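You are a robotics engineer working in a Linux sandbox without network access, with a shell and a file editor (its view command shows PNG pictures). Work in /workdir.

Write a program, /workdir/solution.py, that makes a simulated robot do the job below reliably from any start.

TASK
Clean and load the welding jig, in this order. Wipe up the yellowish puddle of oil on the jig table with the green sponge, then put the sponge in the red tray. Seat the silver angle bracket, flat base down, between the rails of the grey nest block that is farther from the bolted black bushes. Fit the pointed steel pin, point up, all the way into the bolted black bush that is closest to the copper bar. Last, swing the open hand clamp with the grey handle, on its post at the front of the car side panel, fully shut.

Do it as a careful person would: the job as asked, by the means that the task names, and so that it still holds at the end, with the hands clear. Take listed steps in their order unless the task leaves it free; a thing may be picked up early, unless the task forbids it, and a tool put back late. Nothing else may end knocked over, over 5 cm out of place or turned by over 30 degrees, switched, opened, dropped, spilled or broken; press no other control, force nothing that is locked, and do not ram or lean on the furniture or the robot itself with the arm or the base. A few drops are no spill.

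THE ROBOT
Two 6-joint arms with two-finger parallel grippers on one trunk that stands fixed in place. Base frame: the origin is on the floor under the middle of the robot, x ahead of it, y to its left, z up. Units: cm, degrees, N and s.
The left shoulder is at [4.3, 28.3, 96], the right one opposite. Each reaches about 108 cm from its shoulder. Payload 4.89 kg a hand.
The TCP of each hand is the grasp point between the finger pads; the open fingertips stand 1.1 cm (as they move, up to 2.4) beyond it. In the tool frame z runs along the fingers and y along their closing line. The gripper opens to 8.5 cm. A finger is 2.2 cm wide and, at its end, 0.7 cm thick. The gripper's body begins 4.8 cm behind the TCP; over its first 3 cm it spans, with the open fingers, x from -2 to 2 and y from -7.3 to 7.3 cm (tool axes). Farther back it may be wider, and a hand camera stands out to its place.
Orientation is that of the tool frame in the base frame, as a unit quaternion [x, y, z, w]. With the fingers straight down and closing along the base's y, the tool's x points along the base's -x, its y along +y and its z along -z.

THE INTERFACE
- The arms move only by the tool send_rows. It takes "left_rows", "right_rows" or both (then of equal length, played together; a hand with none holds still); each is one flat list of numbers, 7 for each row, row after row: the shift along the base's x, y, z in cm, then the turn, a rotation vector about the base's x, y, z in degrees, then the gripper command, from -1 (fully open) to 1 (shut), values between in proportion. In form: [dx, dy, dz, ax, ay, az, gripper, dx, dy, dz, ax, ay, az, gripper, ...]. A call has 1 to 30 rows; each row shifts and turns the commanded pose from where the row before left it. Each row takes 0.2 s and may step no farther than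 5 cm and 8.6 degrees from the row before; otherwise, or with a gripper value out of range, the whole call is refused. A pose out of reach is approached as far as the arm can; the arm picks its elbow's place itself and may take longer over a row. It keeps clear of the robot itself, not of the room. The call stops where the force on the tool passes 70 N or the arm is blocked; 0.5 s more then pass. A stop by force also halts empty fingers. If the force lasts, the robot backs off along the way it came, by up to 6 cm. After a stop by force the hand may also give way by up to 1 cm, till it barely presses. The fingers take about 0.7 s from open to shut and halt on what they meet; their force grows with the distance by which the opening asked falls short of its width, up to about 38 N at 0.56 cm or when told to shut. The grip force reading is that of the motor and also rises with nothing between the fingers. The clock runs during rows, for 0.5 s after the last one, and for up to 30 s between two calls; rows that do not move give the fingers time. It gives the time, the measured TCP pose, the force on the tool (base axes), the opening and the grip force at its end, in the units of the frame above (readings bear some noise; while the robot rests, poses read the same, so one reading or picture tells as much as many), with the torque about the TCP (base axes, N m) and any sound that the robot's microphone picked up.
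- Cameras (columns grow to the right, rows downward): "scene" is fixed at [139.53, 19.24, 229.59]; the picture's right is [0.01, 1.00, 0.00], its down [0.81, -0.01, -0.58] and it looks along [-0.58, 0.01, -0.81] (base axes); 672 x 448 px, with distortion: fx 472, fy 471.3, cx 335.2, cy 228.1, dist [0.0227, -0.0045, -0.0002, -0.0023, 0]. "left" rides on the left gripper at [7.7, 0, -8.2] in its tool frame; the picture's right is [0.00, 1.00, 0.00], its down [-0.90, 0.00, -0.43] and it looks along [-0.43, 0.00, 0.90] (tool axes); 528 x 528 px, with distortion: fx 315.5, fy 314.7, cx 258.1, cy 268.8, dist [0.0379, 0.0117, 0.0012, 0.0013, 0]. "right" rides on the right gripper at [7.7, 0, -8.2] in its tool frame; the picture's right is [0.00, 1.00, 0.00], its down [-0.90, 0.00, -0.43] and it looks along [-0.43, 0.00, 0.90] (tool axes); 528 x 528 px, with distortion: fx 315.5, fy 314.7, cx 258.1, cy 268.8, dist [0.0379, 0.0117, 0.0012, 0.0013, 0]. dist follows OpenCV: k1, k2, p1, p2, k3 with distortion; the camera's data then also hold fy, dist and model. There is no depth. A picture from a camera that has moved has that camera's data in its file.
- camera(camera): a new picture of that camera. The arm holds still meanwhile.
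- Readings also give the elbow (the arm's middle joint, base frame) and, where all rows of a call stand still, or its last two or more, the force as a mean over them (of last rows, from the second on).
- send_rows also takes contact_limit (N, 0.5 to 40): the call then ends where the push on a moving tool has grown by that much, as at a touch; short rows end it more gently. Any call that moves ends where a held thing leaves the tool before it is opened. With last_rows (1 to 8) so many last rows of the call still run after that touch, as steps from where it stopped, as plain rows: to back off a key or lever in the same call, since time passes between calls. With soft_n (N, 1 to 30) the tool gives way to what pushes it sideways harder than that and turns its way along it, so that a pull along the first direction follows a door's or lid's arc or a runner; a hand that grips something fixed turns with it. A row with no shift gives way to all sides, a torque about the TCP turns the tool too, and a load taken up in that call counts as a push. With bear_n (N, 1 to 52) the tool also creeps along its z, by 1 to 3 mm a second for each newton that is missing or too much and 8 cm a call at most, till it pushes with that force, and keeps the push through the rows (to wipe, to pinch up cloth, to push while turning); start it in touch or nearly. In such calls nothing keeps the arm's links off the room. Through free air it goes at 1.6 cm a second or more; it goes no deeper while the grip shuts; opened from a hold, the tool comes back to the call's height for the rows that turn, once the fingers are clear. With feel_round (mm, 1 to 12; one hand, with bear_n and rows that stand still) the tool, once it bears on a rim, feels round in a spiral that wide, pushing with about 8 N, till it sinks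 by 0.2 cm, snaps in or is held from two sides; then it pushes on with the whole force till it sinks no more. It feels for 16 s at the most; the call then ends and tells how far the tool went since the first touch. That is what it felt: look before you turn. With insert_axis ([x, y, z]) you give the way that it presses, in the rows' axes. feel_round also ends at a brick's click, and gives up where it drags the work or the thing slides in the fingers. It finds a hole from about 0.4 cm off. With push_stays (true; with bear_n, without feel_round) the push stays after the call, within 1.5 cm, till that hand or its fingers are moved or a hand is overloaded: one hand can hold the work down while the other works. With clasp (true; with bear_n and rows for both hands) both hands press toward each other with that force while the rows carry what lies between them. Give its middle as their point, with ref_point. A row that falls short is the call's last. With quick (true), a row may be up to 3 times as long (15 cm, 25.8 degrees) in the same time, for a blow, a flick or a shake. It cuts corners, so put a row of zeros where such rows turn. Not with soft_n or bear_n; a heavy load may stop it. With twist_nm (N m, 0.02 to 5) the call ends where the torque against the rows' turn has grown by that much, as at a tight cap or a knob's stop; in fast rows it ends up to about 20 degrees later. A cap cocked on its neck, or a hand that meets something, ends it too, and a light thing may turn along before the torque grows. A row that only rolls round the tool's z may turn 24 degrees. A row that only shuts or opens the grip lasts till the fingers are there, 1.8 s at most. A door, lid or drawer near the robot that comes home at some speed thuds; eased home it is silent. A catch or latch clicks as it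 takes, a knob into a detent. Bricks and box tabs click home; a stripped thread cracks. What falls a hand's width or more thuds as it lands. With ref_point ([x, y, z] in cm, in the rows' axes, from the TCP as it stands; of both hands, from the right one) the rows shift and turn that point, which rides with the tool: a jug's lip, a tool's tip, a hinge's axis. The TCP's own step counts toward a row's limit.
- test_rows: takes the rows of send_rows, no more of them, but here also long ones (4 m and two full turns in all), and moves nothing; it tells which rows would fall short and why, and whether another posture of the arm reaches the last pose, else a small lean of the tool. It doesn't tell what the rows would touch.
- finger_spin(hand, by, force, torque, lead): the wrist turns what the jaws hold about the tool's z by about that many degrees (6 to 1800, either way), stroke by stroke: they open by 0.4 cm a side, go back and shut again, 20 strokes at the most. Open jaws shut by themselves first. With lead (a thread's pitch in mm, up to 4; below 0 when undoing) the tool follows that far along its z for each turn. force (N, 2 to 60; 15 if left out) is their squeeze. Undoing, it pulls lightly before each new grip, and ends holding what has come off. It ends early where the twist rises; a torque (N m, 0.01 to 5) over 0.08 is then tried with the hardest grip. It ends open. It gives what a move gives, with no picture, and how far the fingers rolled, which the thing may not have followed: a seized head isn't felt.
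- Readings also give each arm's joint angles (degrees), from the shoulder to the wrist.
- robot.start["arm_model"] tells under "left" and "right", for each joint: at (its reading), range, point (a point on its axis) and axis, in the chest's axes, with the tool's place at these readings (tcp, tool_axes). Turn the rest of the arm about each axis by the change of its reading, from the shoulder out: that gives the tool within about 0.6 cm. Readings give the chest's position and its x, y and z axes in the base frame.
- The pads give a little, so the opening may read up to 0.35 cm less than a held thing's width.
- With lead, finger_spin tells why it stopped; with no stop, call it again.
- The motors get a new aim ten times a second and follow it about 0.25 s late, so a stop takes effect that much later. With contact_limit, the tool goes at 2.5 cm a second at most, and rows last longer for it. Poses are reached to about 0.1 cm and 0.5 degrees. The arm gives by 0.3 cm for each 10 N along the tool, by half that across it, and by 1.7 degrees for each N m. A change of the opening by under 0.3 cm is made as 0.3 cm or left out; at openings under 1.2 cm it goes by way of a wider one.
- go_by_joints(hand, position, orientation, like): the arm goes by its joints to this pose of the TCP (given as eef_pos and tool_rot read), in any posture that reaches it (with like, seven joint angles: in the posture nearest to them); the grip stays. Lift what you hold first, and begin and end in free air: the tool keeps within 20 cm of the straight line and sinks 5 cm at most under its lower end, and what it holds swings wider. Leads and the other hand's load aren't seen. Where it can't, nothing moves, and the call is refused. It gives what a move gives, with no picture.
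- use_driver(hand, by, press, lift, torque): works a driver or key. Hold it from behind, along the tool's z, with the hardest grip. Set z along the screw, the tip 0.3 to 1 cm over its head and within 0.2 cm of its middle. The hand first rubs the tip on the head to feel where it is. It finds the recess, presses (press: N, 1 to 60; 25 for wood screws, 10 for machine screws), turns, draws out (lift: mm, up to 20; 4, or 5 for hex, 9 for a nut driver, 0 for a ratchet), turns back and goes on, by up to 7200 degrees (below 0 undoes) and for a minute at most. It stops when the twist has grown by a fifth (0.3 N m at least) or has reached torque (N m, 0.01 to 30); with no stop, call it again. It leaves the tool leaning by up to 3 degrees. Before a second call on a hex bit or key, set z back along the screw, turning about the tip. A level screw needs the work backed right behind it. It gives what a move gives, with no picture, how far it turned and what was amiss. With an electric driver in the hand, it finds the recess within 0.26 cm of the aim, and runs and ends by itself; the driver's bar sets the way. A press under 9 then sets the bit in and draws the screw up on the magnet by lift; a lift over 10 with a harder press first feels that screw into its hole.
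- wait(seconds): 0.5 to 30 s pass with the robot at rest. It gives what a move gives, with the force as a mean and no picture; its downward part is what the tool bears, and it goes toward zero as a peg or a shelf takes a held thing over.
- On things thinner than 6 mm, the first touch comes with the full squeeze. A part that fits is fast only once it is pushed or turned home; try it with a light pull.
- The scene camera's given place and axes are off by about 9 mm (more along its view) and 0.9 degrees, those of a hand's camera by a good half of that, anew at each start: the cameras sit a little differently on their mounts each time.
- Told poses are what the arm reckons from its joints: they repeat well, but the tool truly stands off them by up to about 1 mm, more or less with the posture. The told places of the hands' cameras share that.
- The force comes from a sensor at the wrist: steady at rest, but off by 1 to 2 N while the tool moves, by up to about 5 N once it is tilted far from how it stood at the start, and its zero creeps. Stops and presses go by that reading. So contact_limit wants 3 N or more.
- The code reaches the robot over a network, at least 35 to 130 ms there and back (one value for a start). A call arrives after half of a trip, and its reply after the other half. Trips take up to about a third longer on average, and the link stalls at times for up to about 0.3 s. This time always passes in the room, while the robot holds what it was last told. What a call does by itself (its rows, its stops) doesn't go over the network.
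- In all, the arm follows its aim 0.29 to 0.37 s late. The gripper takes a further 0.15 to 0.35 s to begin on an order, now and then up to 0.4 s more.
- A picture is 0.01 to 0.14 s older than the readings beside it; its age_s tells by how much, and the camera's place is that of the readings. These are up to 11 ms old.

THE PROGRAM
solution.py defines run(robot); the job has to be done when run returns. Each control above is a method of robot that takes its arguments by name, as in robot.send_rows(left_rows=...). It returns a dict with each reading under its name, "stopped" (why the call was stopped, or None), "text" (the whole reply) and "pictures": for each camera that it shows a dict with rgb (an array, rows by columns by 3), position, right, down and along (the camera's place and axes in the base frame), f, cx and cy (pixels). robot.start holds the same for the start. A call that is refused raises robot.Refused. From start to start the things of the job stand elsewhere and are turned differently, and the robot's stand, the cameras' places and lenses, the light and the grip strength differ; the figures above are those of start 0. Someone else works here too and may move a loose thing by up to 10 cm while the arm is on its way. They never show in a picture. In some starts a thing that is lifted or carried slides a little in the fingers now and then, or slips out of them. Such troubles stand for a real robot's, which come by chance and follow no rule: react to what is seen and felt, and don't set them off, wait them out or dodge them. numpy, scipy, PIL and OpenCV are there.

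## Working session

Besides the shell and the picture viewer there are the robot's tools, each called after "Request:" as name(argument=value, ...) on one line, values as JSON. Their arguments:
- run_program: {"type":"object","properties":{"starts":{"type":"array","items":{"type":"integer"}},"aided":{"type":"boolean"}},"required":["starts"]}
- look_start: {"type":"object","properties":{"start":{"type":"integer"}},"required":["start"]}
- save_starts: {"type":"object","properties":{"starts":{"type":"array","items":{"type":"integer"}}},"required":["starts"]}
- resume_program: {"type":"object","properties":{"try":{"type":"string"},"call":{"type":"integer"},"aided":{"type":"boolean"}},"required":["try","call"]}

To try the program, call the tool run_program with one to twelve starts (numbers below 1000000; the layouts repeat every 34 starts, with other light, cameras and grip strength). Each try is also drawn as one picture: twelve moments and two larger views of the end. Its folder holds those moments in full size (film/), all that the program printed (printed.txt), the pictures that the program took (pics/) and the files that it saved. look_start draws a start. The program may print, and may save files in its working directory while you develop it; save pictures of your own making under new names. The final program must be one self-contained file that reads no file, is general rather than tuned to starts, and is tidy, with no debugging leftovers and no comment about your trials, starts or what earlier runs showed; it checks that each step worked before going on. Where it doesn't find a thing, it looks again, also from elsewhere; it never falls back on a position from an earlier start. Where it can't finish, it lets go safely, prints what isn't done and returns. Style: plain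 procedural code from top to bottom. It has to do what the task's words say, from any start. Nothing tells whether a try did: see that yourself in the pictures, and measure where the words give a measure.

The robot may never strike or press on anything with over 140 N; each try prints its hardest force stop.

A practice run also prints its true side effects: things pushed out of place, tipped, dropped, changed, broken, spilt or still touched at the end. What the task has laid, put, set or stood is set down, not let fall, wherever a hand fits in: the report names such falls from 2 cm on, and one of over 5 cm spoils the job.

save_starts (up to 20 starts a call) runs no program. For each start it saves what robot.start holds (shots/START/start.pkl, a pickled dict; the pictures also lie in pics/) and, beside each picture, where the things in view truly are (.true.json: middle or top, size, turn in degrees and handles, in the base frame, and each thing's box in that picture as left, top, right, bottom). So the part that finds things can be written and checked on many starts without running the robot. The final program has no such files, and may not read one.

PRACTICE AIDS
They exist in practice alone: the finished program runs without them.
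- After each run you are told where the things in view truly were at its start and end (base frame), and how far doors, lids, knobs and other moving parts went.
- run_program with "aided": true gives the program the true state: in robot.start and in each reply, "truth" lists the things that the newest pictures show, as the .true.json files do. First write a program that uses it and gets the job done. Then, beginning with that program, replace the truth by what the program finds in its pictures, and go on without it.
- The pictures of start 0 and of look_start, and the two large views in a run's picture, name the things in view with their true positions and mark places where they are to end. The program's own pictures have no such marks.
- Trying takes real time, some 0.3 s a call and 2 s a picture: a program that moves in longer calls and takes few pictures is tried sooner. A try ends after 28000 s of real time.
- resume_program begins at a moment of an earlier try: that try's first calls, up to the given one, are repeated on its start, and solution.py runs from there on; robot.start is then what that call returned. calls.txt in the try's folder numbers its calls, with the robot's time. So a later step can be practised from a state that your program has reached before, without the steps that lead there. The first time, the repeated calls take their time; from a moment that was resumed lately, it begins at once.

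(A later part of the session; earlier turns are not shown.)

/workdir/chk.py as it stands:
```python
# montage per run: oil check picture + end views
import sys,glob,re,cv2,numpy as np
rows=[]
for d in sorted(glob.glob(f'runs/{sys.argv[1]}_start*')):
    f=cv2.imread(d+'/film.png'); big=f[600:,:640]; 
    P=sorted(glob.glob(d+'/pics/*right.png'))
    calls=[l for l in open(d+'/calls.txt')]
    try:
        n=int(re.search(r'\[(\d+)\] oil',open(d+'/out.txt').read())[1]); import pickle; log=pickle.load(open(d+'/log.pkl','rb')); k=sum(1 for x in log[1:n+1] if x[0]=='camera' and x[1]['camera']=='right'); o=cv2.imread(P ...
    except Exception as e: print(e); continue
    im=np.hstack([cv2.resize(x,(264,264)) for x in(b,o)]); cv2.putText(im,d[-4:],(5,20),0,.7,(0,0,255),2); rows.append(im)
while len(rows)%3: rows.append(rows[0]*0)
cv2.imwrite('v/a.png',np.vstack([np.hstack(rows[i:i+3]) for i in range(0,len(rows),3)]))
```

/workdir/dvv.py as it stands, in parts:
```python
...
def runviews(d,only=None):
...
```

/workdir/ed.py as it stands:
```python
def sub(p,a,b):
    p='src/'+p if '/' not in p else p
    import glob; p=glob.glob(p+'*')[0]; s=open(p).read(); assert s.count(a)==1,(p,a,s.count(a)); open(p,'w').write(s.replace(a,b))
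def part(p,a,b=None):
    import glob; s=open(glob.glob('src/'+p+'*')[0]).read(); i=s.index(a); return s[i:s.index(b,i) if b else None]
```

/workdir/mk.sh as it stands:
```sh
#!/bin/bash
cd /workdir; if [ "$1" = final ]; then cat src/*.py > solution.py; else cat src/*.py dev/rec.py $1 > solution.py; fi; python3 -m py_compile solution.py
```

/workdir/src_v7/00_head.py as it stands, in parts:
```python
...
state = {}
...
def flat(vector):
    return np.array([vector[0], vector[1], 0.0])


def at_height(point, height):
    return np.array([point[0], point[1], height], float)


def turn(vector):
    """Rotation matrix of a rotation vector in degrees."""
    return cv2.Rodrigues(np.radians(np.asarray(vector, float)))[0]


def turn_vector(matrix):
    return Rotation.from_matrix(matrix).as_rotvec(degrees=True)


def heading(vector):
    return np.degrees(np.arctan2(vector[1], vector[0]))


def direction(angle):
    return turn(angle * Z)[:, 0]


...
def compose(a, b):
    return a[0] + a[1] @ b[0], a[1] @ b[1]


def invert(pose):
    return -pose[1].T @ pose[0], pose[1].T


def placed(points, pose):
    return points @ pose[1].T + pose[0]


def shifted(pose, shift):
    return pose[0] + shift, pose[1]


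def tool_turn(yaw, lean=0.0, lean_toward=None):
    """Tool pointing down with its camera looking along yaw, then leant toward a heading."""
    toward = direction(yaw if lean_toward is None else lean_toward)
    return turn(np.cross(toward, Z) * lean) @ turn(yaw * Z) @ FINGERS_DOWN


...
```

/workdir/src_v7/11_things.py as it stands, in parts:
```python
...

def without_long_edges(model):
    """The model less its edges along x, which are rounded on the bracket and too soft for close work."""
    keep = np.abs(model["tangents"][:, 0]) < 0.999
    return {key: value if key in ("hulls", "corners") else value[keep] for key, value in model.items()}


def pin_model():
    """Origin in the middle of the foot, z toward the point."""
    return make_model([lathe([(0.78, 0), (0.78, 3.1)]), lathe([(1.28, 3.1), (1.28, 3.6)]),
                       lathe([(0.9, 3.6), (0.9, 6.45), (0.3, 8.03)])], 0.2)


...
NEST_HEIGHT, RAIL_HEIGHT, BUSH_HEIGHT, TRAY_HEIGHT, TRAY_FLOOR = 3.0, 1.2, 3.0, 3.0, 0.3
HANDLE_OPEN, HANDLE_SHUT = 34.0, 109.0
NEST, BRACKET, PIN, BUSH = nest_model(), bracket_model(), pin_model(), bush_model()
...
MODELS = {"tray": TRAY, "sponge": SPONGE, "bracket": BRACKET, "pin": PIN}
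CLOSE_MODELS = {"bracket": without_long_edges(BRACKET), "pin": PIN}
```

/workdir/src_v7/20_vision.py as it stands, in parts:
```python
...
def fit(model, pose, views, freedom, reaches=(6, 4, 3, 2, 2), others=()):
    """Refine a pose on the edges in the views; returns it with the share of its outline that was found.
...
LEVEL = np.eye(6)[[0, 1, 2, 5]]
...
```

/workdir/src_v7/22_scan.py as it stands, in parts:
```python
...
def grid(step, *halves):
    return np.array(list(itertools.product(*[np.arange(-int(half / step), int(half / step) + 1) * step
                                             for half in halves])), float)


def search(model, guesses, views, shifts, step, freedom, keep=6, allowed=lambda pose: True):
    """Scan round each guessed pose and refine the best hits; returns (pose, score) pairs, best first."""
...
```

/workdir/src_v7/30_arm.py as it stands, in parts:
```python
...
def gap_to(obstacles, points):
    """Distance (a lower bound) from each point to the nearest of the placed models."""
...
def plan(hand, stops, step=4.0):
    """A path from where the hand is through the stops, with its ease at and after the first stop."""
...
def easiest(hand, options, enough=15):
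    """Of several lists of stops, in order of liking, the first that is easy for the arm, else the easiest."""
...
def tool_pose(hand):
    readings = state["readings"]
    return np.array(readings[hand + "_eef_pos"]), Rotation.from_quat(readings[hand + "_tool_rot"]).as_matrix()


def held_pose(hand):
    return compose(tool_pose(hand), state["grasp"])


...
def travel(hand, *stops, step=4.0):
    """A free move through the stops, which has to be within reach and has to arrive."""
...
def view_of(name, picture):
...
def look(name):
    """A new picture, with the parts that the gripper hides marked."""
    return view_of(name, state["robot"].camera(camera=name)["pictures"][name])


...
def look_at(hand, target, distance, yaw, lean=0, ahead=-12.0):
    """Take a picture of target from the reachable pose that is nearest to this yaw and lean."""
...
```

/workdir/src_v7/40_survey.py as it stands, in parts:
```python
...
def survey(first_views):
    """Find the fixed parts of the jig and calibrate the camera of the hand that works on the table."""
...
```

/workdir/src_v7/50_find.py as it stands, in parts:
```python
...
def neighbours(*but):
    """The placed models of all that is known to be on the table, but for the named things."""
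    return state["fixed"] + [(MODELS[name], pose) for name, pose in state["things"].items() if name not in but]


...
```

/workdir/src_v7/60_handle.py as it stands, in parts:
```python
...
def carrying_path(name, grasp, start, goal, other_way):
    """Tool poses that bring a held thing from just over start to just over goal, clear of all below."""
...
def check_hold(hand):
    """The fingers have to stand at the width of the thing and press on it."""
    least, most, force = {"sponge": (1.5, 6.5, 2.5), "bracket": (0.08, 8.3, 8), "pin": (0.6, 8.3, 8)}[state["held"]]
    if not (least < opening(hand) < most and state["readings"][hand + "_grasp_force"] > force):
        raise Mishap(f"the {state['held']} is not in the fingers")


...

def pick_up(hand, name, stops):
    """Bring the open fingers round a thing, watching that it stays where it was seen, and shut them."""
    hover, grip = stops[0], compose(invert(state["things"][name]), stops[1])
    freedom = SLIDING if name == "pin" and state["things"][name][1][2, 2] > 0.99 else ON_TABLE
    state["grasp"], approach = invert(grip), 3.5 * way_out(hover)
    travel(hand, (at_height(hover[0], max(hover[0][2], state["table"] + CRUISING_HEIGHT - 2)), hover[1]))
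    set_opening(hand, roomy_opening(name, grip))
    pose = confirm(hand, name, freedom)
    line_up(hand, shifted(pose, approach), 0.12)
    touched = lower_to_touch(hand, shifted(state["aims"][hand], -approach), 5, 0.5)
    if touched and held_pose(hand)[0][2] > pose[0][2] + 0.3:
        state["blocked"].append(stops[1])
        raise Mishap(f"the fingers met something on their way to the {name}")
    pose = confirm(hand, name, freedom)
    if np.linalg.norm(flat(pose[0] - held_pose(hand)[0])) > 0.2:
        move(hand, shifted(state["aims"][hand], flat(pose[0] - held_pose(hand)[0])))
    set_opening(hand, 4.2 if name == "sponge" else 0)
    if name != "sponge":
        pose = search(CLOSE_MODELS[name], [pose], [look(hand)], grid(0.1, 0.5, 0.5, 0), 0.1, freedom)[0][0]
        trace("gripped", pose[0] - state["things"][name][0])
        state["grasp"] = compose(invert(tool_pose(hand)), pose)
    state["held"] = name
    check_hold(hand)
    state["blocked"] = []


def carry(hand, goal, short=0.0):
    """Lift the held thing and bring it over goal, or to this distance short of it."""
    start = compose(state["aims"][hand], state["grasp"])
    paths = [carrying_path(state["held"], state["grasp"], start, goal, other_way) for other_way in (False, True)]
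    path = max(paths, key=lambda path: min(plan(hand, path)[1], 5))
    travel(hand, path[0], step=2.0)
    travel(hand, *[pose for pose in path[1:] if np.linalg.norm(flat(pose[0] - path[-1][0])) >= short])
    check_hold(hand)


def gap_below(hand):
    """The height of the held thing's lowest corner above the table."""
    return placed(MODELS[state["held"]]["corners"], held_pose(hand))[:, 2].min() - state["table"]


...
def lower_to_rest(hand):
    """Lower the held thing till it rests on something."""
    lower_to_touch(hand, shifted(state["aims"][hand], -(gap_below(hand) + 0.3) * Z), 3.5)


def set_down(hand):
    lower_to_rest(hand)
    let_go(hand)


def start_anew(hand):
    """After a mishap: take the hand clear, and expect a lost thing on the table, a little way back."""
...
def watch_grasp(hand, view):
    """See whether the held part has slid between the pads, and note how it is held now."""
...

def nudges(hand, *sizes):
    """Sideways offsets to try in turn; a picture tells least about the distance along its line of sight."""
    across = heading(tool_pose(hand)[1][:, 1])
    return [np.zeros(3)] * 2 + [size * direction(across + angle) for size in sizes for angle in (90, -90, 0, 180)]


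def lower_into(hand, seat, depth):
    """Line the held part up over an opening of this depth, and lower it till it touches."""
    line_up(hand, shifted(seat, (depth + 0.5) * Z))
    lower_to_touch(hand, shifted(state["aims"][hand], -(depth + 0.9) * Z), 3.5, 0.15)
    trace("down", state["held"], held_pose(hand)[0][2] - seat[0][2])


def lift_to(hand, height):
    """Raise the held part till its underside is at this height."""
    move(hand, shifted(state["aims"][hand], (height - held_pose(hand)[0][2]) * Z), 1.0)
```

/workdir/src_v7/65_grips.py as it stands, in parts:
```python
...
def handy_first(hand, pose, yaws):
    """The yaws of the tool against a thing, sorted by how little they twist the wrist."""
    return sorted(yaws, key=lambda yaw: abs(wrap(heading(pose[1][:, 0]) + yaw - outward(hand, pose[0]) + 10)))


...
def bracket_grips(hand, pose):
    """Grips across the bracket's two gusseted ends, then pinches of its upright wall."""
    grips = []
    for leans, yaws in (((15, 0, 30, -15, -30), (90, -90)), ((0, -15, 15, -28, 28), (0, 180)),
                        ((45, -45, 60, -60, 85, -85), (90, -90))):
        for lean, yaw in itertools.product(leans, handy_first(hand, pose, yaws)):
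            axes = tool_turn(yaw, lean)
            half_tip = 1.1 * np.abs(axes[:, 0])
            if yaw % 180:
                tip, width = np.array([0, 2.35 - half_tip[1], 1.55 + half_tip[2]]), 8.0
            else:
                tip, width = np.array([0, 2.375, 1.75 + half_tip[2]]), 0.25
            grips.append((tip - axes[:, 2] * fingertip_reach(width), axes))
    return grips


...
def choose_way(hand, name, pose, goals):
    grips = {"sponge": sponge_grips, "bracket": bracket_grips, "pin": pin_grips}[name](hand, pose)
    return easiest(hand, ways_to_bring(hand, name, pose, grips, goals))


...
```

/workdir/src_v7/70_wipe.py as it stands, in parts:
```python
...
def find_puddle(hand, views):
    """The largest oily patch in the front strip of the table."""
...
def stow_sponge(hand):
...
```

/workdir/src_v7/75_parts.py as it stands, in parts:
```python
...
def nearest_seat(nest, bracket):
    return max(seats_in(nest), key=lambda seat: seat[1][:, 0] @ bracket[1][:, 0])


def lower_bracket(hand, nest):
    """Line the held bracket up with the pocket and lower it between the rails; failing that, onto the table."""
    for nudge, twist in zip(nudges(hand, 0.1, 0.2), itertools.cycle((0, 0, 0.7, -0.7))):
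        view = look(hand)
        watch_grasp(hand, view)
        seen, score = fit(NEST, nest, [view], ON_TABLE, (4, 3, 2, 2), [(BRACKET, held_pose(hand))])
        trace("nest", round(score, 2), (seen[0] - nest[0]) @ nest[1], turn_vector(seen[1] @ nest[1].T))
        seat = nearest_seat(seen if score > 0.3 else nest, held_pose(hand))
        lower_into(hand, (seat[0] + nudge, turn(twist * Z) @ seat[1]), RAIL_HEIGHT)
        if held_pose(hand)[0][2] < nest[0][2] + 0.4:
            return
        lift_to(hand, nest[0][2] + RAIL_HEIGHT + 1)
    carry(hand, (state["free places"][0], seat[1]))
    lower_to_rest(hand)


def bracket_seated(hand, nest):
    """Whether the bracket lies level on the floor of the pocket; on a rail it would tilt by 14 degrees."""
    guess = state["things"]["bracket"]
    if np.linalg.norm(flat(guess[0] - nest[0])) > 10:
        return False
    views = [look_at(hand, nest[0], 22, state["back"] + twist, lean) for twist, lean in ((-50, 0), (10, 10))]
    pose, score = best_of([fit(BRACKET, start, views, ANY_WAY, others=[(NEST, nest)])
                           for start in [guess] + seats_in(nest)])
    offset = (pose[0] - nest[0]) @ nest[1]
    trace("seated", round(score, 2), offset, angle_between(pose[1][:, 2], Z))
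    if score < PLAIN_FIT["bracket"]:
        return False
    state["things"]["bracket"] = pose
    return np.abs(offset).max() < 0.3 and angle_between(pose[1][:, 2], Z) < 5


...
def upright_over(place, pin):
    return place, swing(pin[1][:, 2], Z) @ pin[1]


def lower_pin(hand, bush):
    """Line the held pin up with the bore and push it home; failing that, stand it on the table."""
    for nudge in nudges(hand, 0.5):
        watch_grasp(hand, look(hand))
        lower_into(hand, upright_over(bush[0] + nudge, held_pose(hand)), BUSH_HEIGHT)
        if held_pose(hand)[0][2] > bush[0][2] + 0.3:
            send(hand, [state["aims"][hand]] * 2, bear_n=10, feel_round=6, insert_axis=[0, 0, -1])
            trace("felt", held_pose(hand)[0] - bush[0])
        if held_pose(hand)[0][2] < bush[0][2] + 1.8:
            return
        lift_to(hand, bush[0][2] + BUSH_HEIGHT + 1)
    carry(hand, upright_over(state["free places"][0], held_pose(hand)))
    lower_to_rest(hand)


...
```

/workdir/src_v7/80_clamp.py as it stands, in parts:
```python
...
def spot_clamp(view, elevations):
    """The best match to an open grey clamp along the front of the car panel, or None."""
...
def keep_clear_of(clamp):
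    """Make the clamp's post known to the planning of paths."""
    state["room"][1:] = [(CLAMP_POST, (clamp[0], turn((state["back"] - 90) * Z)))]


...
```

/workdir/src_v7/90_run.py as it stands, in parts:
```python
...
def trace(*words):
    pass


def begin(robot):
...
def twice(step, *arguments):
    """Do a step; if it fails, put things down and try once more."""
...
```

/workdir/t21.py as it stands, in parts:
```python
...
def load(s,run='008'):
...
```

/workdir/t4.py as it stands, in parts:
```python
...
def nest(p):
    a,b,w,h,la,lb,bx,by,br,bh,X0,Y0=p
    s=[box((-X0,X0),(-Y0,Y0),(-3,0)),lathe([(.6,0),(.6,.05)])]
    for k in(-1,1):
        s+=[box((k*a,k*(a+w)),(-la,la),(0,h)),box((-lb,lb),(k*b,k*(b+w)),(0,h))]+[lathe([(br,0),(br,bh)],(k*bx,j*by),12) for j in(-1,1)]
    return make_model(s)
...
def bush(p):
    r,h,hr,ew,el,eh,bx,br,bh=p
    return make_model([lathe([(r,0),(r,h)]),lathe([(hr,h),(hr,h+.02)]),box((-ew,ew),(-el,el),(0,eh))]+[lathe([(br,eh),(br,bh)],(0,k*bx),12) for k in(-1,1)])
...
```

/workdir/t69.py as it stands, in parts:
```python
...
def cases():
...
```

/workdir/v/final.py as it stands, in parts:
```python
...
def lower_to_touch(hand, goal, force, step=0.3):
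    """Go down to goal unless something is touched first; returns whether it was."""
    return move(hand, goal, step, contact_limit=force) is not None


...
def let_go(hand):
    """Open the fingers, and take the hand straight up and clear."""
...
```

View /workdir/v/a.png

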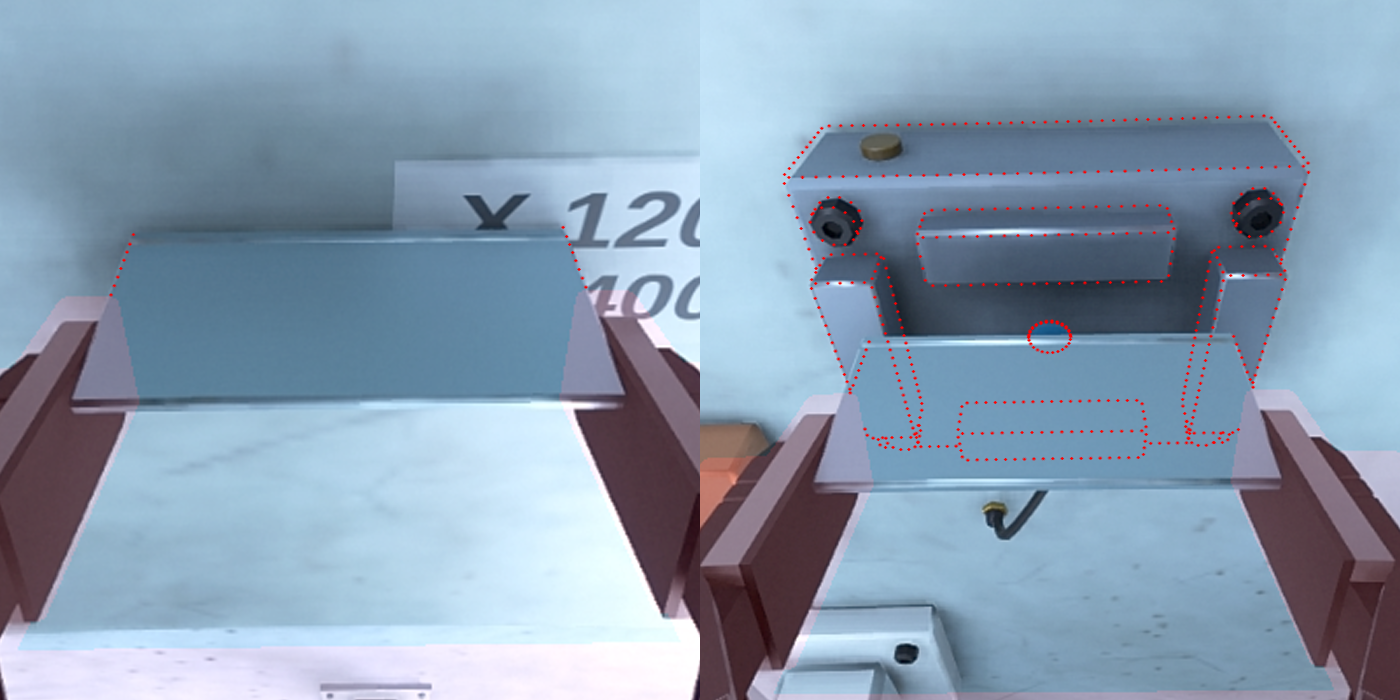

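```bash
cd /workdir && cat > t71.py <<'E'
exec(open('t69.py').read().split("if __name__=='__main__':\n  out=[]; C")[0])
def soft(w): return dict(BRACKET,lengths=BRACKET['lengths']*np.where(np.abs(BRACKET['tangents'][:,0])>.999,w,1))
Ms=[CLOSE_MODELS['bracket'],soft(.1),soft(.25),BRACKET]
def go(M,G,v): return search(M,[shifted(G,k*Z) for k in(-.3,-.15,0,.15,.3)],[v],grid(.1,.5,.5,0),.1,LEVEL)[0]
d='runs/038_start3462'; st=pickle.load(open(d+'/state.pkl','rb')); state['mounts']=st['mounts']; state['table']=st['table']
for call,G in ((223,(np.array([43.39,-48.95,st['table']]),turn(-90*Z))),):
    v=runviews(d,{call})[0]
    for M in Ms: p,s=go(M,G,v); print(p[0],round(heading(p[1][:,0]),2),round(s,2))
out=[]
for d,g,n,res in cases():
    st=pickle.load(open(d+'/state.pkl','rb')); state['mounts']=dict(st['mounts']); state['table']=st['table']; state['held']=None
    try: vg,vn=runviews(d,{g,n})
    except Exception as e: continue
    tool=vg['tool']; yaw=heading(tool[1][:,1]); A=turn((yaw-90)*Z); guess=(at_height(tool[0]-0.8*A[:,0],st['table']),turn((yaw+180)*Z))
    R=[go(M,guess,vg) for M in Ms]
    out.append(np.ravel([np.r_[(p[0]-R[0][0][0])@A,turn_vector(p[1]@R[0][0][1].T)[2],s] for p,s in R[1:]]))
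np.set_printoptions(precision=3); print(np.mean(out,0).reshape(3,5),np.std(out,0).reshape(3,5),np.abs(out).max(0).reshape(3,5),sep='\n')
E
python3 t71.py
```

```text
[ 43.33 -48.96  70.96] -90.0 0.53
[ 43.32 -48.96  71.02] -90.07 0.56
[ 43.32 -48.96  71.02] -90.1 0.61
[ 43.06 -48.82  70.86] -90.85 0.69
[[ 0.     0.     0.001 -0.008  0.705]
 [ 0.001  0.     0.003 -0.017  0.682]
 [-0.011  0.002  0.033 -0.029  0.639]]
[[0.001 0.    0.001 0.013 0.029]
 [0.003 0.    0.004 0.034 0.027]
 [0.014 0.003 0.016 0.168 0.031]]
[[0.003 0.001 0.006 0.04  0.76 ]
 [0.008 0.001 0.017 0.096 0.74 ]
 [0.048 0.008 0.056 0.43  0.709]]
```

```bash
cd /workdir && python3 - <<'E'
from ed import *
sub('11',part('11','def without_long_edges','def pin_model'),'''def with_faint_long_edges(model):
    """The model with little weight on its edges along x, which on the bracket are too rounded for close work."""
    return dict(model, lengths=model["lengths"] * np.where(np.abs(model["tangents"][:, 0]) > 0.999, 0.2, 1))


''')
sub('11','without_long_edges(BRACKET)','with_faint_long_edges(BRACKET)')
sub('60','''        pose = search(CLOSE_MODELS[name], [pose], [look(hand)], grid(0.1, 0.5, 0.5, 0), 0.1, freedom)[0][0]
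        trace("gripped", pose[0] - state["things"][name][0])
        state["grasp"] = compose(invert(tool_pose(hand)), pose)
''','''        measure_grasp(hand, name, freedom)
''')
sub('60','def pick_up(','''def measure_grasp(hand, name, freedom):
    """See exactly how a part lies in the shut fingers.

    The bracket's height is left free, here and at the nest, so that the camera's error of range cancels out.
    """
    guesses = [state["things"][name]]
    if name == "bracket":
        guesses, freedom = [shifted(guesses[0], lift) for lift in grid(0.15, 0, 0, 0.31)], LEVEL
    pose, score = search(CLOSE_MODELS[name], guesses, [look(hand)], grid(0.1, 0.5, 0.5, 0), 0.1, freedom)[0]
    trace("gripped", pose[0] - state["things"][name][0], score)
    if score > 0.3:
        state["grasp"] = compose(invert(tool_pose(hand)), pose)


def pick_up(''')
sub('60',part('60','def carry(','def gap_below'),'''def carry(hand, *goals, short=0.0):
    """Lift the held thing and bring it over the first goal within reach, or to this distance short of it."""
    start = compose(state["aims"][hand], state["grasp"])
    paths = [carrying_path(state["held"], state["grasp"], start, goal, other_way)
             for other_way in (False, True) for goal in goals]
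    path = easiest(hand, paths, 5) or max(paths, key=lambda path: plan(hand, path)[1])
    travel(hand, path[0], step=2.0)
    travel(hand, *[pose for pose in path[1:] if np.linalg.norm(flat(pose[0] - path[-1][0])) >= short])
    check_hold(hand)


''')
sub('60','def set_down(hand):','''def put_aside(hand, axes):
    """Bring the held thing, turned to these axes, to rest on a free patch of the table."""
    carry(hand, *[(place, axes) for place in state["free places"]])
    lower_to_rest(hand)


def set_down(hand):''')
sub('60','-(gap_below(hand) + 0.3) * Z','-(gap_below(hand) + 0.6) * Z')
sub('60',part('60','def nudges','def lower_into'),'''def nudges(hand, spacing, reach):
    """Sideways offsets to try in turn, nearest first; a picture tells least about the distance along its view."""
    offsets = [offset for offset in grid(spacing, reach, reach, 0) if np.linalg.norm(offset) < reach]
    offsets.sort(key=lambda offset: np.linalg.norm(offset * (1, 1.1, 1)))
    return np.array(offsets[:1] + offsets) @ turn((heading(tool_pose(hand)[1][:, 1]) - 90) * Z).T


''')
sub('75',part('75','    for nudge, twist in zip','def bracket_seated'),'''    for nudge in nudges(hand, 0.1, 0.23):
        view = look(hand)
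        watch_grasp(hand, view)
        seen, score = fit(NEST, nest, [view], LEVEL, others=[(BRACKET, held_pose(hand))])
        trace("nest", round(score, 2), (seen[0] - nest[0]) @ nest[1], turn_vector(seen[1] @ nest[1].T))
        trusted = score > 0.3 and np.linalg.norm(seen[0] - nest[0]) < 0.5
        seat = nearest_seat(seen if trusted else nest, held_pose(hand))
        lower_into(hand, shifted(seat, nudge), RAIL_HEIGHT)
        if held_pose(hand)[0][2] < seat[0][2] + 0.45:
            return
        lift_to(hand, seat[0][2] + RAIL_HEIGHT + 1)
    put_aside(hand, seat[1])


''')
sub('75','nudges(hand, 0.5)','nudges(hand, 0.5, 0.6)')
sub('75','''    carry(hand, upright_over(state["free places"][0], held_pose(hand)))
    lower_to_rest(hand)
''','''    put_aside(hand, upright_over(bush[0], held_pose(hand))[1])
''')
sub('65',part('65','    grips = []\n    for leans','            axes = tool_turn(yaw, lean)\n            half_tip'),'''    grips = []
    for leans, yaws in (((15, 0, 30), (90,)), ((15, 0, 30), (-90,)), ((-15, -30), (90, -90)),
                        ((0, -15, 15, -28, 28), (0, 180)), ((45, -45, 60, -60, 85, -85), (90, -90))):
        for lean, yaw in itertools.product(leans, handy_first(hand, pose, yaws)):
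''')
sub('65','"""Grips across the bracket\'s two gusseted ends, then pinches of its upright wall."""','"""Grips across the bracket\'s gusseted ends, best with its base in view, then pinches of its upright wall."""')
E
sed -n 118,155p src/70_wipe.py; cat t24.py | head -20
```

```text
def sponge_in_tray(hand):
    """Whether all of the green lies within the tray's rim."""
    view = look_at(hand, state["things"]["tray"][0], 32, state["back"], 0, -14)
    tray, green = recognise("tray", [view]), blobs(view, "green", 300)
    if not tray or not green:
        return False
    state["things"]["tray"] = tray
    border = placed(on_level(view, green[0]["border"], state["table"] + TRAY_HEIGHT), invert(tray))
    trace("sponge in tray", np.abs(border).max(axis=0))
    return np.all(np.abs(border[:, :2]) < (9.9, 4.9))


def lay_in_tray(hand):
    """Bring the sponge over the tray and set it down there; if the tray has been moved, on the table."""
    tray = locate(hand, "tray")
    goal = take_part(hand, "sponge", [compose(tray, (TRAY_FLOOR * Z, turn(yaw * Z))) for yaw in (0, 180)])
    carry(hand, goal)
    pose, score = fit(TRAY, tray, [look(hand)], ON_TABLE, (9, 6, 4, 3))
    trace("tray before", pose[0] - tray[0], score)
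    if score > GOOD_FIT["tray"] and np.linalg.norm(pose[0] - tray[0]) < 0.8:
        # The fingers stay high: deep in the tray they would wedge between its walls as they open.
        lower_to_touch(hand, compose(shifted(goal, 0.5 * Z), invert(state["grasp"])), 3.5)
        let_go(hand)
    else:
        carry(hand, (state["free places"][0], goal[1]))
        set_down(hand)


def stow_sponge(hand):
    for _ in range(ATTEMPTS):
        try:
            lay_in_tray(hand)
        except Mishap:
            start_anew(hand)
        if sponge_in_tray(hand):
            return
    raise Trouble("the sponge is not in the tray")
exec(open('t21.py').read().split("if __name__")[0])
for s in (0,1,15,24,28,29,32):
    nest,bush,O,U,V,J=load(s); state['things']['sponge']=p=(O+10*U-14*V,J); tray=state['things']['tray']
    goto(looking_pose(p[0],tool_turn(state['back']),27,-14))
    goals=[compose(tray,(TRAY_FLOOR*Z,turn(yaw*Z))) for yaw in (0,180)]
    g=sponge_grips('right',p)[0]; t=compose(goals[0],g); P=placed(hand_points(8.5),t)
    print(s,'gap at tray %.2f'%gap_to(neighbours('sponge'),P).min(),desc('sponge',p,choose_way('right','sponge',p,goals)))
```

```bash
cd /workdir && python3 - <<'E'
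from ed import *
sub('70','''        lower_to_touch(hand, compose(shifted(goal, 0.5 * Z), invert(state["grasp"])), 3.5)
        let_go(hand)
    else:
        carry(hand, (state["free places"][0], goal[1]))
        set_down(hand)
''','''        lower_to_touch(hand, compose(shifted(goal, 0.5 * Z), invert(state["grasp"])), 3.5)
    else:
        put_aside(hand, goal[1])
    let_go(hand)
''')
E
python3 final.py v/chk.py; (python3 t21.py > v/t21.txt 2>&1 &); python3 t24.py; sleep 5; cat v/t21.txt; ./mk.sh; cat dev/fault.py
```

```text
lines 1943 long []
0 gap at tray 0.30 th6.6 lean 0->0 yaw -45->-45 ease 55 n22 hmax 4.7
1 gap at tray 0.30 th6.6 lean 0->0 yaw -45->-45 ease 62 n22 hmax 4.7
15 gap at tray 0.30 th6.6 lean 0->0 yaw -44->-44 ease 60 n22 hmax 4.7
24 gap at tray 0.30 th6.6 lean 0->0 yaw -44->-44 ease 43 n22 hmax 4.7
28 gap at tray 0.30 th6.6 lean 0->0 yaw -90->-90 ease 23 n22 hmax 4.7
29 gap at tray 0.30 th6.6 lean 0->0 yaw -44->-44 ease 49 n22 hmax 4.7
32 gap at tray 0.30 th6.6 lean 0->0 yaw -44->-44 ease 54 n22 hmax 4.7
0 bracket th8.0 lean 14->14 yaw 44->45 ease 48 n16 hmax 5.4 0.4
0 pin     th1.8 lean 39->40 yaw -116->-131 ease 33 n16 hmax 5.4 0.4
1 bracket th8.0 lean 14->14 yaw 44->44 ease 50 n16 hmax 5.4 0.4
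1 pin     th1.8 lean 39->39 yaw -121->-136 ease 32 n16 hmax 5.4 0.2
15 bracket th8.0 lean 14->14 yaw 45->45 ease 50 n16 hmax 5.4 0.4
15 pin     th1.8 lean 39->39 yaw -120->-105 ease 21 n16 hmax 5.4 0.2
24 bracket th8.0 lean 14->14 yaw 45->44 ease 32 n16 hmax 5.4 0.4
24 pin     th1.8 lean 39->39 yaw -115->-130 ease 32 n16 hmax 5.4 0.4
28 bracket th8.0 lean 14->14 yaw 0->0 ease 24 n16 hmax 5.4 0.4
28 pin     th1.8 lean 40->40 yaw 179->179 ease 20 n16 hmax 5.4 0.3
29 bracket th8.0 lean 14->14 yaw 45->45 ease 35 n16 hmax 5.4 0.4
29 pin     th1.8 lean 40->40 yaw -119->-134 ease 24 n16 hmax 5.4 0.4
32 bracket th8.0 lean 14->14 yaw 45->45 ease 36 n16 hmax 5.4 0.4
32 pin     th1.8 lean 39->39 yaw -97->-142 ease 15 n16 hmax 5.4 1.6

# dev only: the harness itself displaces or drops things, or falsifies the grasp, to exercise the recovery code
_F={}; _send=send; _locate=locate; _inner=_run
KINDS=dict(sponge=('drop','move','slide'),bracket=('drop','move','slide'),pin=('drop','drop','move','slide'))
def send(hand,path,**options):
    f=_F.get(state.get('held'))
    if f and not _F['busy'] and f[0] in('drop','slide') and not options and len(path)>1:
        far=sum(np.linalg.norm(b[0]-a[0]) for a,b in zip([state['aims'][hand]]+path,path))
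        if far>f[1]:
            k=max(1,int(len(path)*f[1]/far)); name=state['held']; _F.pop(name); _again(name); _send(hand,path[:k]); rng=_F['rng']
            if f[0]=='drop':
                trace('FAULT drop',name,held_pose(hand)[0]); g=state['grips'][hand]
                set_opening(hand,min(opening(hand)+1.5,8.5) if name!='sponge' else 8.5); _send(hand,[state['aims'][hand]]*3)
                raise Mishap('the held thing slipped out')
            d=np.array([rng.uniform(-.6,.6),0,rng.uniform(-.8,.1)]); a=rng.uniform(-10,10); trace('FAULT slide',name,d,a)
            state['grasp']=compose((d+Z,turn(a*Y)),shifted(state['grasp'],-Z))
            return _send(hand,path[k:])
        _F[state['held']]=(f[0],f[1]-far)
    return _send(hand,path,**options)
def locate(hand,name):
    f=_F.get(name)
    if f and f[0]=='move' and not _F['busy']:
        _F.pop(name); _again(name); _F['busy']=True; rng=_F['rng']; pose=_locate(hand,name); M=MODELS[name]
        for _ in range(200):
            g=(pose[0]+rng.uniform(4,10)*direction(rng.uniform(0,360)),turn(rng.uniform(-20,20)*Z)@pose[1])
            if gap_to(neighbours(name),placed(M['points'],g)).min()<.8 or (g[0]-state['strip'][1])@direction(state['back'])<-8: continue
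            stops=choose_way(hand,name,pose,[g])
            if stops: break
        pick_up(hand,name,stops); carry(hand,g); set_down(hand); trace('FAULT move',name,pose[0],g[0])
        state['things'][name]=pose; _F['busy']=False
        look_at(hand,middle_of(M,pose),27,state['back'])
        return pose
    return _locate(hand,name)
FAR={'sponge':60,'bracket':30,'pin':30}
def _again(name):
    rng=_F['rng']; _F['n'+name]=_F.get('n'+name,0)+1
    if _F['n'+name]<2: _F[name]=('drop',rng.uniform(1,FAR[name]*.7))
def _run(robot):
    rng=np.random.default_rng(int(robot.start['pictures']['scene']['rgb'].astype(np.int64).sum())); _F.clear(); _F.update(rng=rng,busy=False)
    for name,kinds in KINDS.items():
        _F[name]=(kinds[rng.integers(len(kinds))],rng.uniform(1,FAR[name]))
    _out.append('FAULTS '+str({k:(v[0],round(v[1])) for k,v in _F.items() if k in KINDS}))
    _inner(robot)
```

```bash
cd /workdir && cat > dev/brkloop.py <<'E'

def _run(robot):
    begin(robot); rng=np.random.default_rng(int(robot.start['pictures']['scene']['rgb'].astype(np.int64).sum()))
    fv={name: view_of(name, picture) for name, picture in robot.start["pictures"].items()}
    hand,nest,bush,views=survey(list(fv.values())); keep_clear_of(spot_clamp(fv["scene"], (HANDLE_OPEN,)))
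    puddle=find_puddle(hand,views); state["free places"]=[at_height(state["things"]["sponge"][0], state["table"]), puddle.mean(axis=0)]
    stow_sponge(hand); home=state['things']['bracket']
    for k in range(4):
        twice(seat_bracket,hand,nest); trace('SEATED',k)
        if k==3: break
        pose=state['things']['bracket']; pose=nearest_seat(nest,pose); state['things']['bracket']=pose
        for _ in range(200):
            g=(at_height(home[0],state['table'])+rng.uniform(0,10)*direction(rng.uniform(0,360)),turn((heading(home[1][:,0])+(180,90,0)[k]+rng.uniform(-30,30))*Z))
            if gap_to(neighbours('bracket'),placed(BRACKET['points'],g)).min()<.8: continue
            stops=choose_way(hand,'bracket',pose,[g])
            if stops: break
        try:
            look_at(hand,nest[0],25,state['back']); pick_up(hand,'bracket',stops)
            if k==2: put_aside(hand,pose[1]); let_go(hand); trace('ASIDE',state['things']['bracket'][0])
            else: carry(hand,g); set_down(hand)
        except Mishap as e: trace('mishap in harness',e); start_anew(hand)
E
./mk.sh dev/brkloop.py
```

```text
(no output)
```

Request:
run_program(starts=[3462,3424,102,1020,3463,3433,3466,3415], aided=true)

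```text
start 3462: the program ran to its end; ended at 394 s after 321 calls; force stops 0; side effects: pad was laid on the spill, not wiped over it; picture: runs/042_start3462/film.png
truly, at the start (base frame, cm): scouring sponge middle [34.0, -57.0, 72.6]; shim tray middle [44.0, -12.0, 72.5], turned -90.0 degrees; gusset bracket middle [49.0, -57.0, 72.8], turned -90.0 degrees; left bracket nest top [60.0, -36.0, 74.0], turned -90.0 degrees; locating pin middle [47.0, -71.0, 75.0], turned -90.0 degrees; left pin bush top [58.0, -92.0, 71.0], turned -90.0 degrees; front middle hand clamp middle [71.0, -8.0, 125.0], turned to 75.0 degrees (shut 0.0, open 75.0); front left hand clamp middle [78.4, 29.7, 119.4], turned to -0.0 degrees (shut 0.0, open 75.0)
truly, at the end (base frame, cm): shim tray middle [44.0, -12.0, 72.5], turned -90.0 degrees; gusset bracket middle [60.0, -36.1, 75.8], turned -90.0 degrees; left bracket nest top [60.0, -36.0, 74.0], turned -90.0 degrees; locating pin middle [47.0, -71.0, 75.0], turned -90.0 degrees; left pin bush top [58.0, -92.0, 71.0], turned -90.0 degrees; front middle hand clamp middle [71.0, -8.0, 125.0], turned to 75.0 degrees (shut 0.0, open 75.0); front left hand clamp middle [78.4, 29.7, 119.4], turned to -0.0 degrees (shut 0.0, open 75.0)
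truly, parts that move: front middle hand clamp turns from 0 (shut) to 75 (open) degrees: 75 at the start, 75 to 75 on the way, 75 at the end; front left hand clamp turns from 0 (shut) to 75 (open) degrees: -0 at the start, -0 to -0 on the way, -0 at the end
ok cpu 68 MB 242

start 3424: the program ran to its end; ended at 550 s after 465 calls; force stops 0; side effects: pad was laid on the spill, not wiped over it; picture: runs/042_start3424/film.png
truly, at the start (base frame, cm): scouring sponge middle [57.3, -2.1, 72.6]; shim tray middle [32.5, 36.8, 72.5], turned -45.0 degrees; gusset bracket middle [67.9, 8.5, 72.8], turned -45.0 degrees; left bracket nest top [60.8, 31.1, 74.0], turned -45.0 degrees; locating pin middle [76.4, -2.8, 75.0], turned -45.0 degrees; left pin bush top [99.0, -9.9, 71.0], turned -45.0 degrees; front middle hand clamp middle [48.8, 58.7, 125.0], turned to 75.0 degrees (shut 0.0, open 75.0)
truly, at the end (base frame, cm): scouring sponge middle [32.5, 36.9, 73.0]; shim tray middle [32.5, 36.8, 72.5], turned -45.0 degrees; gusset bracket middle [60.8, 31.1, 75.8], turned -45.0 degrees; left bracket nest top [60.8, 31.1, 74.0], turned -45.0 degrees; locating pin middle [76.4, -2.8, 75.0], turned -45.0 degrees; left pin bush top [99.0, -9.9, 71.0], turned -45.0 degrees; front middle hand clamp middle [48.8, 58.7, 125.0], turned to 75.0 degrees (shut 0.0, open 75.0)
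truly, parts that move: front middle hand clamp turns from 0 (shut) to 75 (open) degrees: 75 at the start, 75 to 75 on the way, 75 at the end
ok cpu 73 MB 246

start 102: the program ran to its end; ended at 427 s after 370 calls; force stops 0; side effects: pad was laid on the spill, not wiped over it; picture: runs/042_start102/film.png
truly, at the start (base frame, cm): scouring sponge middle [53.7, -5.7, 72.6]; shim tray middle [29.0, 33.2, 72.5], turned -45.0 degrees; gusset bracket middle [64.3, 4.9, 72.8], turned -45.0 degrees; left bracket nest top [57.3, 27.6, 74.0], turned -45.0 degrees; locating pin middle [72.8, -6.4, 75.0], turned -45.0 degrees; left pin bush top [95.5, -13.4, 71.0], turned -45.0 degrees; front middle hand clamp middle [45.2, 55.1, 125.0], turned to 75.0 degrees (shut 0.0, open 75.0)
truly, at the end (base frame, cm): scouring sponge middle [29.1, 33.6, 73.0]; shim tray middle [29.0, 33.2, 72.5], turned -45.0 degrees; gusset bracket middle [57.3, 27.6, 75.8], turned -45.0 degrees; left bracket nest top [57.3, 27.6, 74.0], turned -45.0 degrees; locating pin middle [72.8, -6.4, 75.0], turned -45.0 degrees; left pin bush top [95.5, -13.4, 71.0], turned -45.0 degrees; front middle hand clamp middle [45.2, 55.1, 125.0], turned to 75.0 degrees (shut 0.0, open 75.0)
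truly, parts that move: front middle hand clamp turns from 0 (shut) to 75 (open) degrees: 75 at the start, 75 to 75 on the way, 75 at the end
ok cpu 26 MB 249

start 1020: the program ran to its end; ended at 723 s after 625 calls; force stops 0; side effects: pad was laid on the spill, not wiped over it; picture: runs/042_start1020/film.png
truly, at the start (base frame, cm): scouring sponge middle [53.7, -5.7, 72.6]; shim tray middle [29.0, 33.2, 72.5], turned -45.0 degrees; gusset bracket middle [64.3, 4.9, 72.8], turned -45.0 degrees; left bracket nest top [57.3, 27.6, 74.0], turned -45.0 degrees; locating pin middle [72.8, -6.4, 75.0], turned -45.0 degrees; left pin bush top [95.5, -13.4, 71.0], turned -45.0 degrees; front middle hand clamp middle [45.2, 55.1, 125.0], turned to 75.0 degrees (shut 0.0, open 75.0)
truly, at the end (base frame, cm): scouring sponge middle [29.0, 33.5, 73.0]; shim tray middle [29.0, 33.2, 72.5], turned -45.0 degrees; gusset bracket middle [57.3, 27.6, 75.8], turned -45.0 degrees; left bracket nest top [57.3, 27.6, 74.0], turned -45.0 degrees; locating pin middle [72.8, -6.4, 75.0], turned -45.0 degrees; left pin bush top [95.5, -13.4, 71.0], turned -45.0 degrees; front middle hand clamp middle [45.2, 55.1, 125.0], turned to 75.0 degrees (shut 0.0, open 75.0)
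truly, parts that move: front middle hand clamp turns from 0 (shut) to 75 (open) degrees: 75 at the start, 75 to 75 on the way, 75 at the end
ok cpu 117 MB 253

start 3463: the program ran to its end; ended at 640 s after 537 calls; force stops 0; side effects: pad was laid on the spill, not wiped over it; picture: runs/042_start3463/film.png
truly, at the start (base frame, cm): scouring sponge middle [60.8, -5.7, 72.6]; shim tray middle [36.1, 33.2, 72.5], turned -45.0 degrees; gusset bracket middle [71.4, 4.9, 72.8], turned -45.0 degrees; left bracket nest top [64.3, 27.6, 74.0], turned -45.0 degrees; locating pin middle [79.9, -6.4, 75.0], turned -45.0 degrees; left pin bush top [102.5, -13.4, 71.0], turned -45.0 degrees; front middle hand clamp middle [52.3, 55.1, 125.0], turned to 75.0 degrees (shut 0.0, open 75.0)
truly, at the end (base frame, cm): scouring sponge middle [36.2, 33.3, 73.0]; shim tray middle [36.1, 33.2, 72.5], turned -45.0 degrees; gusset bracket middle [64.4, 27.6, 75.8], turned -45.0 degrees; left bracket nest top [64.3, 27.6, 74.0], turned -45.0 degrees; locating pin middle [79.9, -6.4, 75.0], turned -45.0 degrees; left pin bush top [102.5, -13.4, 71.0], turned -45.0 degrees; front middle hand clamp middle [52.3, 55.1, 125.0], turned to 75.0 degrees (shut 0.0, open 75.0)
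truly, parts that move: front middle hand clamp turns from 0 (shut) to 75 (open) degrees: 75 at the start, 75 to 75 on the way, 75 at the end
ok cpu 35 MB 247

start 3433: the program ran to its end; ended at 363 s after 318 calls; force stops 0; side effects: pad was laid on the spill, not wiped over it; picture: runs/042_start3433/film.png
truly, at the start (base frame, cm): scouring sponge middle [64.4, -9.2, 72.6]; shim tray middle [39.6, 29.7, 72.5], turned -45.0 degrees; gusset bracket middle [75.0, 1.4, 72.8], turned -45.0 degrees; left bracket nest top [67.9, 24.1, 74.0], turned -45.0 degrees; locating pin middle [83.4, -9.9, 75.0], turned -45.0 degrees; left pin bush top [106.1, -16.9, 71.0], turned -45.0 degrees; front middle hand clamp middle [55.8, 51.6, 125.0], turned to 75.0 degrees (shut 0.0, open 75.0)
truly, at the end (base frame, cm): scouring sponge middle [39.6, 30.0, 73.0]; shim tray middle [39.6, 29.7, 72.5], turned -45.0 degrees; gusset bracket middle [67.9, 24.1, 75.8], turned -45.0 degrees; left bracket nest top [67.9, 24.1, 74.0], turned -45.0 degrees; locating pin middle [83.4, -9.9, 75.0], turned -45.0 degrees; left pin bush top [106.1, -16.9, 71.0], turned -45.0 degrees; front middle hand clamp middle [55.8, 51.6, 125.0], turned to 75.0 degrees (shut 0.0, open 75.0)
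truly, parts that move: front middle hand clamp turns from 0 (shut) to 75 (open) degrees: 75 at the start, 75 to 75 on the way, 75 at the end
ok cpu 22 MB 246

start 3466: the program ran to its end; ended at 604 s after 499 calls; force stops 0; side effects: pad was laid on the spill, not wiped over it; scouring sponge was let fall 3 cm into its place; picture: runs/042_start3466/film.png
truly, at the start (base frame, cm): scouring sponge middle [64.3, -9.2, 72.6]; shim tray middle [39.6, 29.7, 72.5], turned -45.0 degrees; gusset bracket middle [75.0, 1.4, 72.8], turned -45.0 degrees; left bracket nest top [67.9, 24.0, 74.0], turned -45.0 degrees; locating pin middle [83.4, -9.9, 75.0], turned -45.0 degrees; left pin bush top [106.1, -17.0, 71.0], turned -45.0 degrees; front middle hand clamp middle [55.8, 51.6, 125.0], turned to 75.0 degrees (shut 0.0, open 75.0)
truly, at the end (base frame, cm): scouring sponge middle [39.3, 29.7, 73.0]; shim tray middle [39.6, 29.7, 72.5], turned -45.0 degrees; gusset bracket middle [67.9, 24.1, 75.8], turned -45.0 degrees; left bracket nest top [67.9, 24.0, 74.0], turned -45.0 degrees; locating pin middle [83.4, -9.9, 75.0], turned -45.0 degrees; left pin bush top [106.1, -17.0, 71.0], turned -45.0 degrees; front middle hand clamp middle [55.8, 51.6, 125.0], turned to 75.0 degrees (shut 0.0, open 75.0)
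truly, parts that move: front middle hand clamp turns from 0 (shut) to 75 (open) degrees: 75 at the start, 75 to 75 on the way, 75 at the end
ok cpu 37 MB 270

start 3415: the program ran to its end; ended at 523 s after 464 calls; force stops 0; side effects: pad was laid on the spill, not wiped over it; picture: runs/042_start3415/film.png
truly, at the start (base frame, cm): scouring sponge middle [57.3, -9.2, 72.6]; shim tray middle [32.5, 29.7, 72.5], turned -45.0 degrees; gusset bracket middle [67.9, 1.4, 72.8], turned -45.0 degrees; left bracket nest top [60.8, 24.0, 74.0], turned -45.0 degrees; locating pin middle [76.4, -9.9, 75.0], turned -45.0 degrees; left pin bush top [99.0, -17.0, 71.0], turned -45.0 degrees; front middle hand clamp middle [48.8, 51.6, 125.0], turned to 75.0 degrees (shut 0.0, open 75.0)
truly, at the end (base frame, cm): scouring sponge middle [32.6, 29.8, 73.0]; shim tray middle [32.5, 29.7, 72.5], turned -45.0 degrees; gusset bracket middle [60.9, 24.1, 75.8], turned -45.0 degrees; left bracket nest top [60.8, 24.0, 74.0], turned -45.0 degrees; locating pin middle [76.4, -9.9, 75.0], turned -45.0 degrees; left pin bush top [99.0, -17.0, 71.0], turned -45.0 degrees; front middle hand clamp middle [48.8, 51.6, 125.0], turned to 75.0 degrees (shut 0.0, open 75.0)
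truly, parts that move: front middle hand clamp turns from 0 (shut) to 75 (open) degrees: 75 at the start, 75 to 75 on the way, 75 at the end
ok cpu 30 MB 270
```

```bash
cd /workdir && for d in runs/042_start*; do echo "${d#runs/}"; awk '/way bracket/{printf "\n   [lean %d w %s]",$6,$11} /gripped/{printf " g%s",$NF} /down bracket/{printf " %s",$4} /STOP/{printf " STOP"} /SEATED/{printf " OK"} /ASIDE/{printf " aside"} /Traceback/{printf " TB"} /mishap/{printf " mishap"}' $d/out.txt; echo; done; sed -n '/locate tray/,/sponge in tray/p' runs/042_start3466/out.txt | sed 's/  */ /g' | cut -c1-150
```

```text
042_start102

   [lean 15 w 8.0] g0.7 0.04 OK g0.64
   [lean 15 w 8.0] g0.6 1.33 1.31 1.33 1.31 1.34 1.28 1.31 1.28 1.27 1.31 1.28 1.32 1.44 1.36 1.47 0.26 OK g0.63
   [lean 14 w 8.0] g0.65 0.05 OK g0.62 aside
   [lean 14 w 8.0] g0.69 0.02 OK
042_start1020

   [lean 15 w 8.0] g0.68 0.08 OK g0.64
   [lean 15 w 8.0] g0.62 1.01 0.97 0.98 0.43
   [lean 6 w 8.0] g0.41 1.22 1.21 1.21 1.22 1.21 1.68 1.31 1.44 1.33 1.33 1.0 1.32 1.32 1.71 0.84 1.3 1.48 1.5 0.87 1.44 1.42 1.4
   [lean 15 w 8.0] g0.69 0.22 OK g0.65
   [lean 15 w 8.0] g0.68 1.06 0.54 0.48 0.47 0.46 0.46 0.51 0.45 0.47 0.42
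   [lean 1 w 8.0] g0.54 STOP OK g0.62 aside
   [lean 14 w 8.0] g0.66 -0.02 OK
042_start3415

   [lean 15 w 8.0] g0.7 0.01 OK g0.48
   [lean 15 w 8.0] g0.65 0.84 0.84 0.82 0.86 0.86 0.85 1.64 0.78 0.73 0.75 0.81 0.83 0.86 0.46 0.82 0.82 0.81 0.86 0.84 0.75 0.85 0.48
   [lean 14 w 8.0] g0.7 0.79 0.84 0.77 0.03 OK g0.45
   [lean 14 w 8.0] g0.73 0.01 OK g0.66 aside
   [lean 15 w 8.0] g0.7 1.23 0.03 OK
042_start3424

   [lean 15 w 8.0] g0.72 0.01 OK g0.68
   [lean 14 w 8.0] g0.69 0.7 0.7 0.74 0.7 1.34 0.75 1.12 0.78 1.16 0.74 1.13 1.09 1.08 1.16 1.14 0.75 1.12 -0.08 OK g0.48
   [lean 15 w 8.0] g0.72 0.59 0.55 0.48 1.14 0.5 1.09 0.43
   [lean 13 w 8.0] g0.56 0.64 -0.04 OK g0.68 aside
   [lean 15 w 8.0] g0.73 1.23 1.18 -0.0 OK
042_start3433

   [lean 15 w 8.0] g0.68 0.0 OK g0.65
   [lean 15 w 8.0] g0.61 -0.02 OK g0.64
   [lean 15 w 8.0] g0.75 1.41 1.45 1.44 1.44 1.43 1.4 1.41 1.42 1.42 1.42 0.36 OK g0.64 aside
   [lean 14 w 8.0] g0.68 0.05 OK
042_start3462

   [lean 15 w 8.0] g0.71 -0.01 OK g0.66 STOP mishap
   [lean 13 w 8.0] g0.63 0.0 OK g0.66
   [lean 14 w 8.0] g0.68 STOP
   [lean 15 w 8.0] g0.73 1.42 1.37 1.37 1.36 1.39 1.38 1.37 0.19 OK g0.67 aside
   [lean 0 w 8.0] g0.68 -0.02 OK
042_start3463

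   [lean 15 w 8.0]
   [lean 15 w 8.0] g0.69 -0.04 OK g0.67
   [lean 15 w 8.0] g0.67 1.02 0.99 1.02 1.02 0.96 0.5 1.02 0.52 1.03 0.5 0.97 0.97 1.0 1.03 1.01 0.52 1.0 0.49 0.97 1.03 0.97 1.02
   [lean 14 w 8.0] g0.72 0.27 OK g0.69
   [lean 15 w 8.0] g0.76 1.36 1.38 1.36 1.33 1.38 1.31 1.35 1.36 1.34 1.33 0.17 OK g0.7 aside
   [lean 15 w 8.0] g0.72 -0.03 OK
042_start3466

   [lean 15 w 8.0] g0.71 0.02 OK g0.68
   [lean 14 w 8.0]
   [lean 15 w 8.0] g0.63 1.08 1.04 1.11 1.05 1.09 0.72 1.09 0.75 1.05 1.04 1.05 1.03 1.04 0.66 1.03 0.63 1.04 0.64 1.02 0.66 0.99 0.66
   [lean 14 w 8.0] g0.67 0.64 0.57 0.54 0.02 OK g0.64
   [lean 15 w 8.0] g0.74 0.01 OK g0.66 aside
   [lean 15 w 8.0] g0.71 1.19 1.17 1.18 1.21 0.03 OK
```

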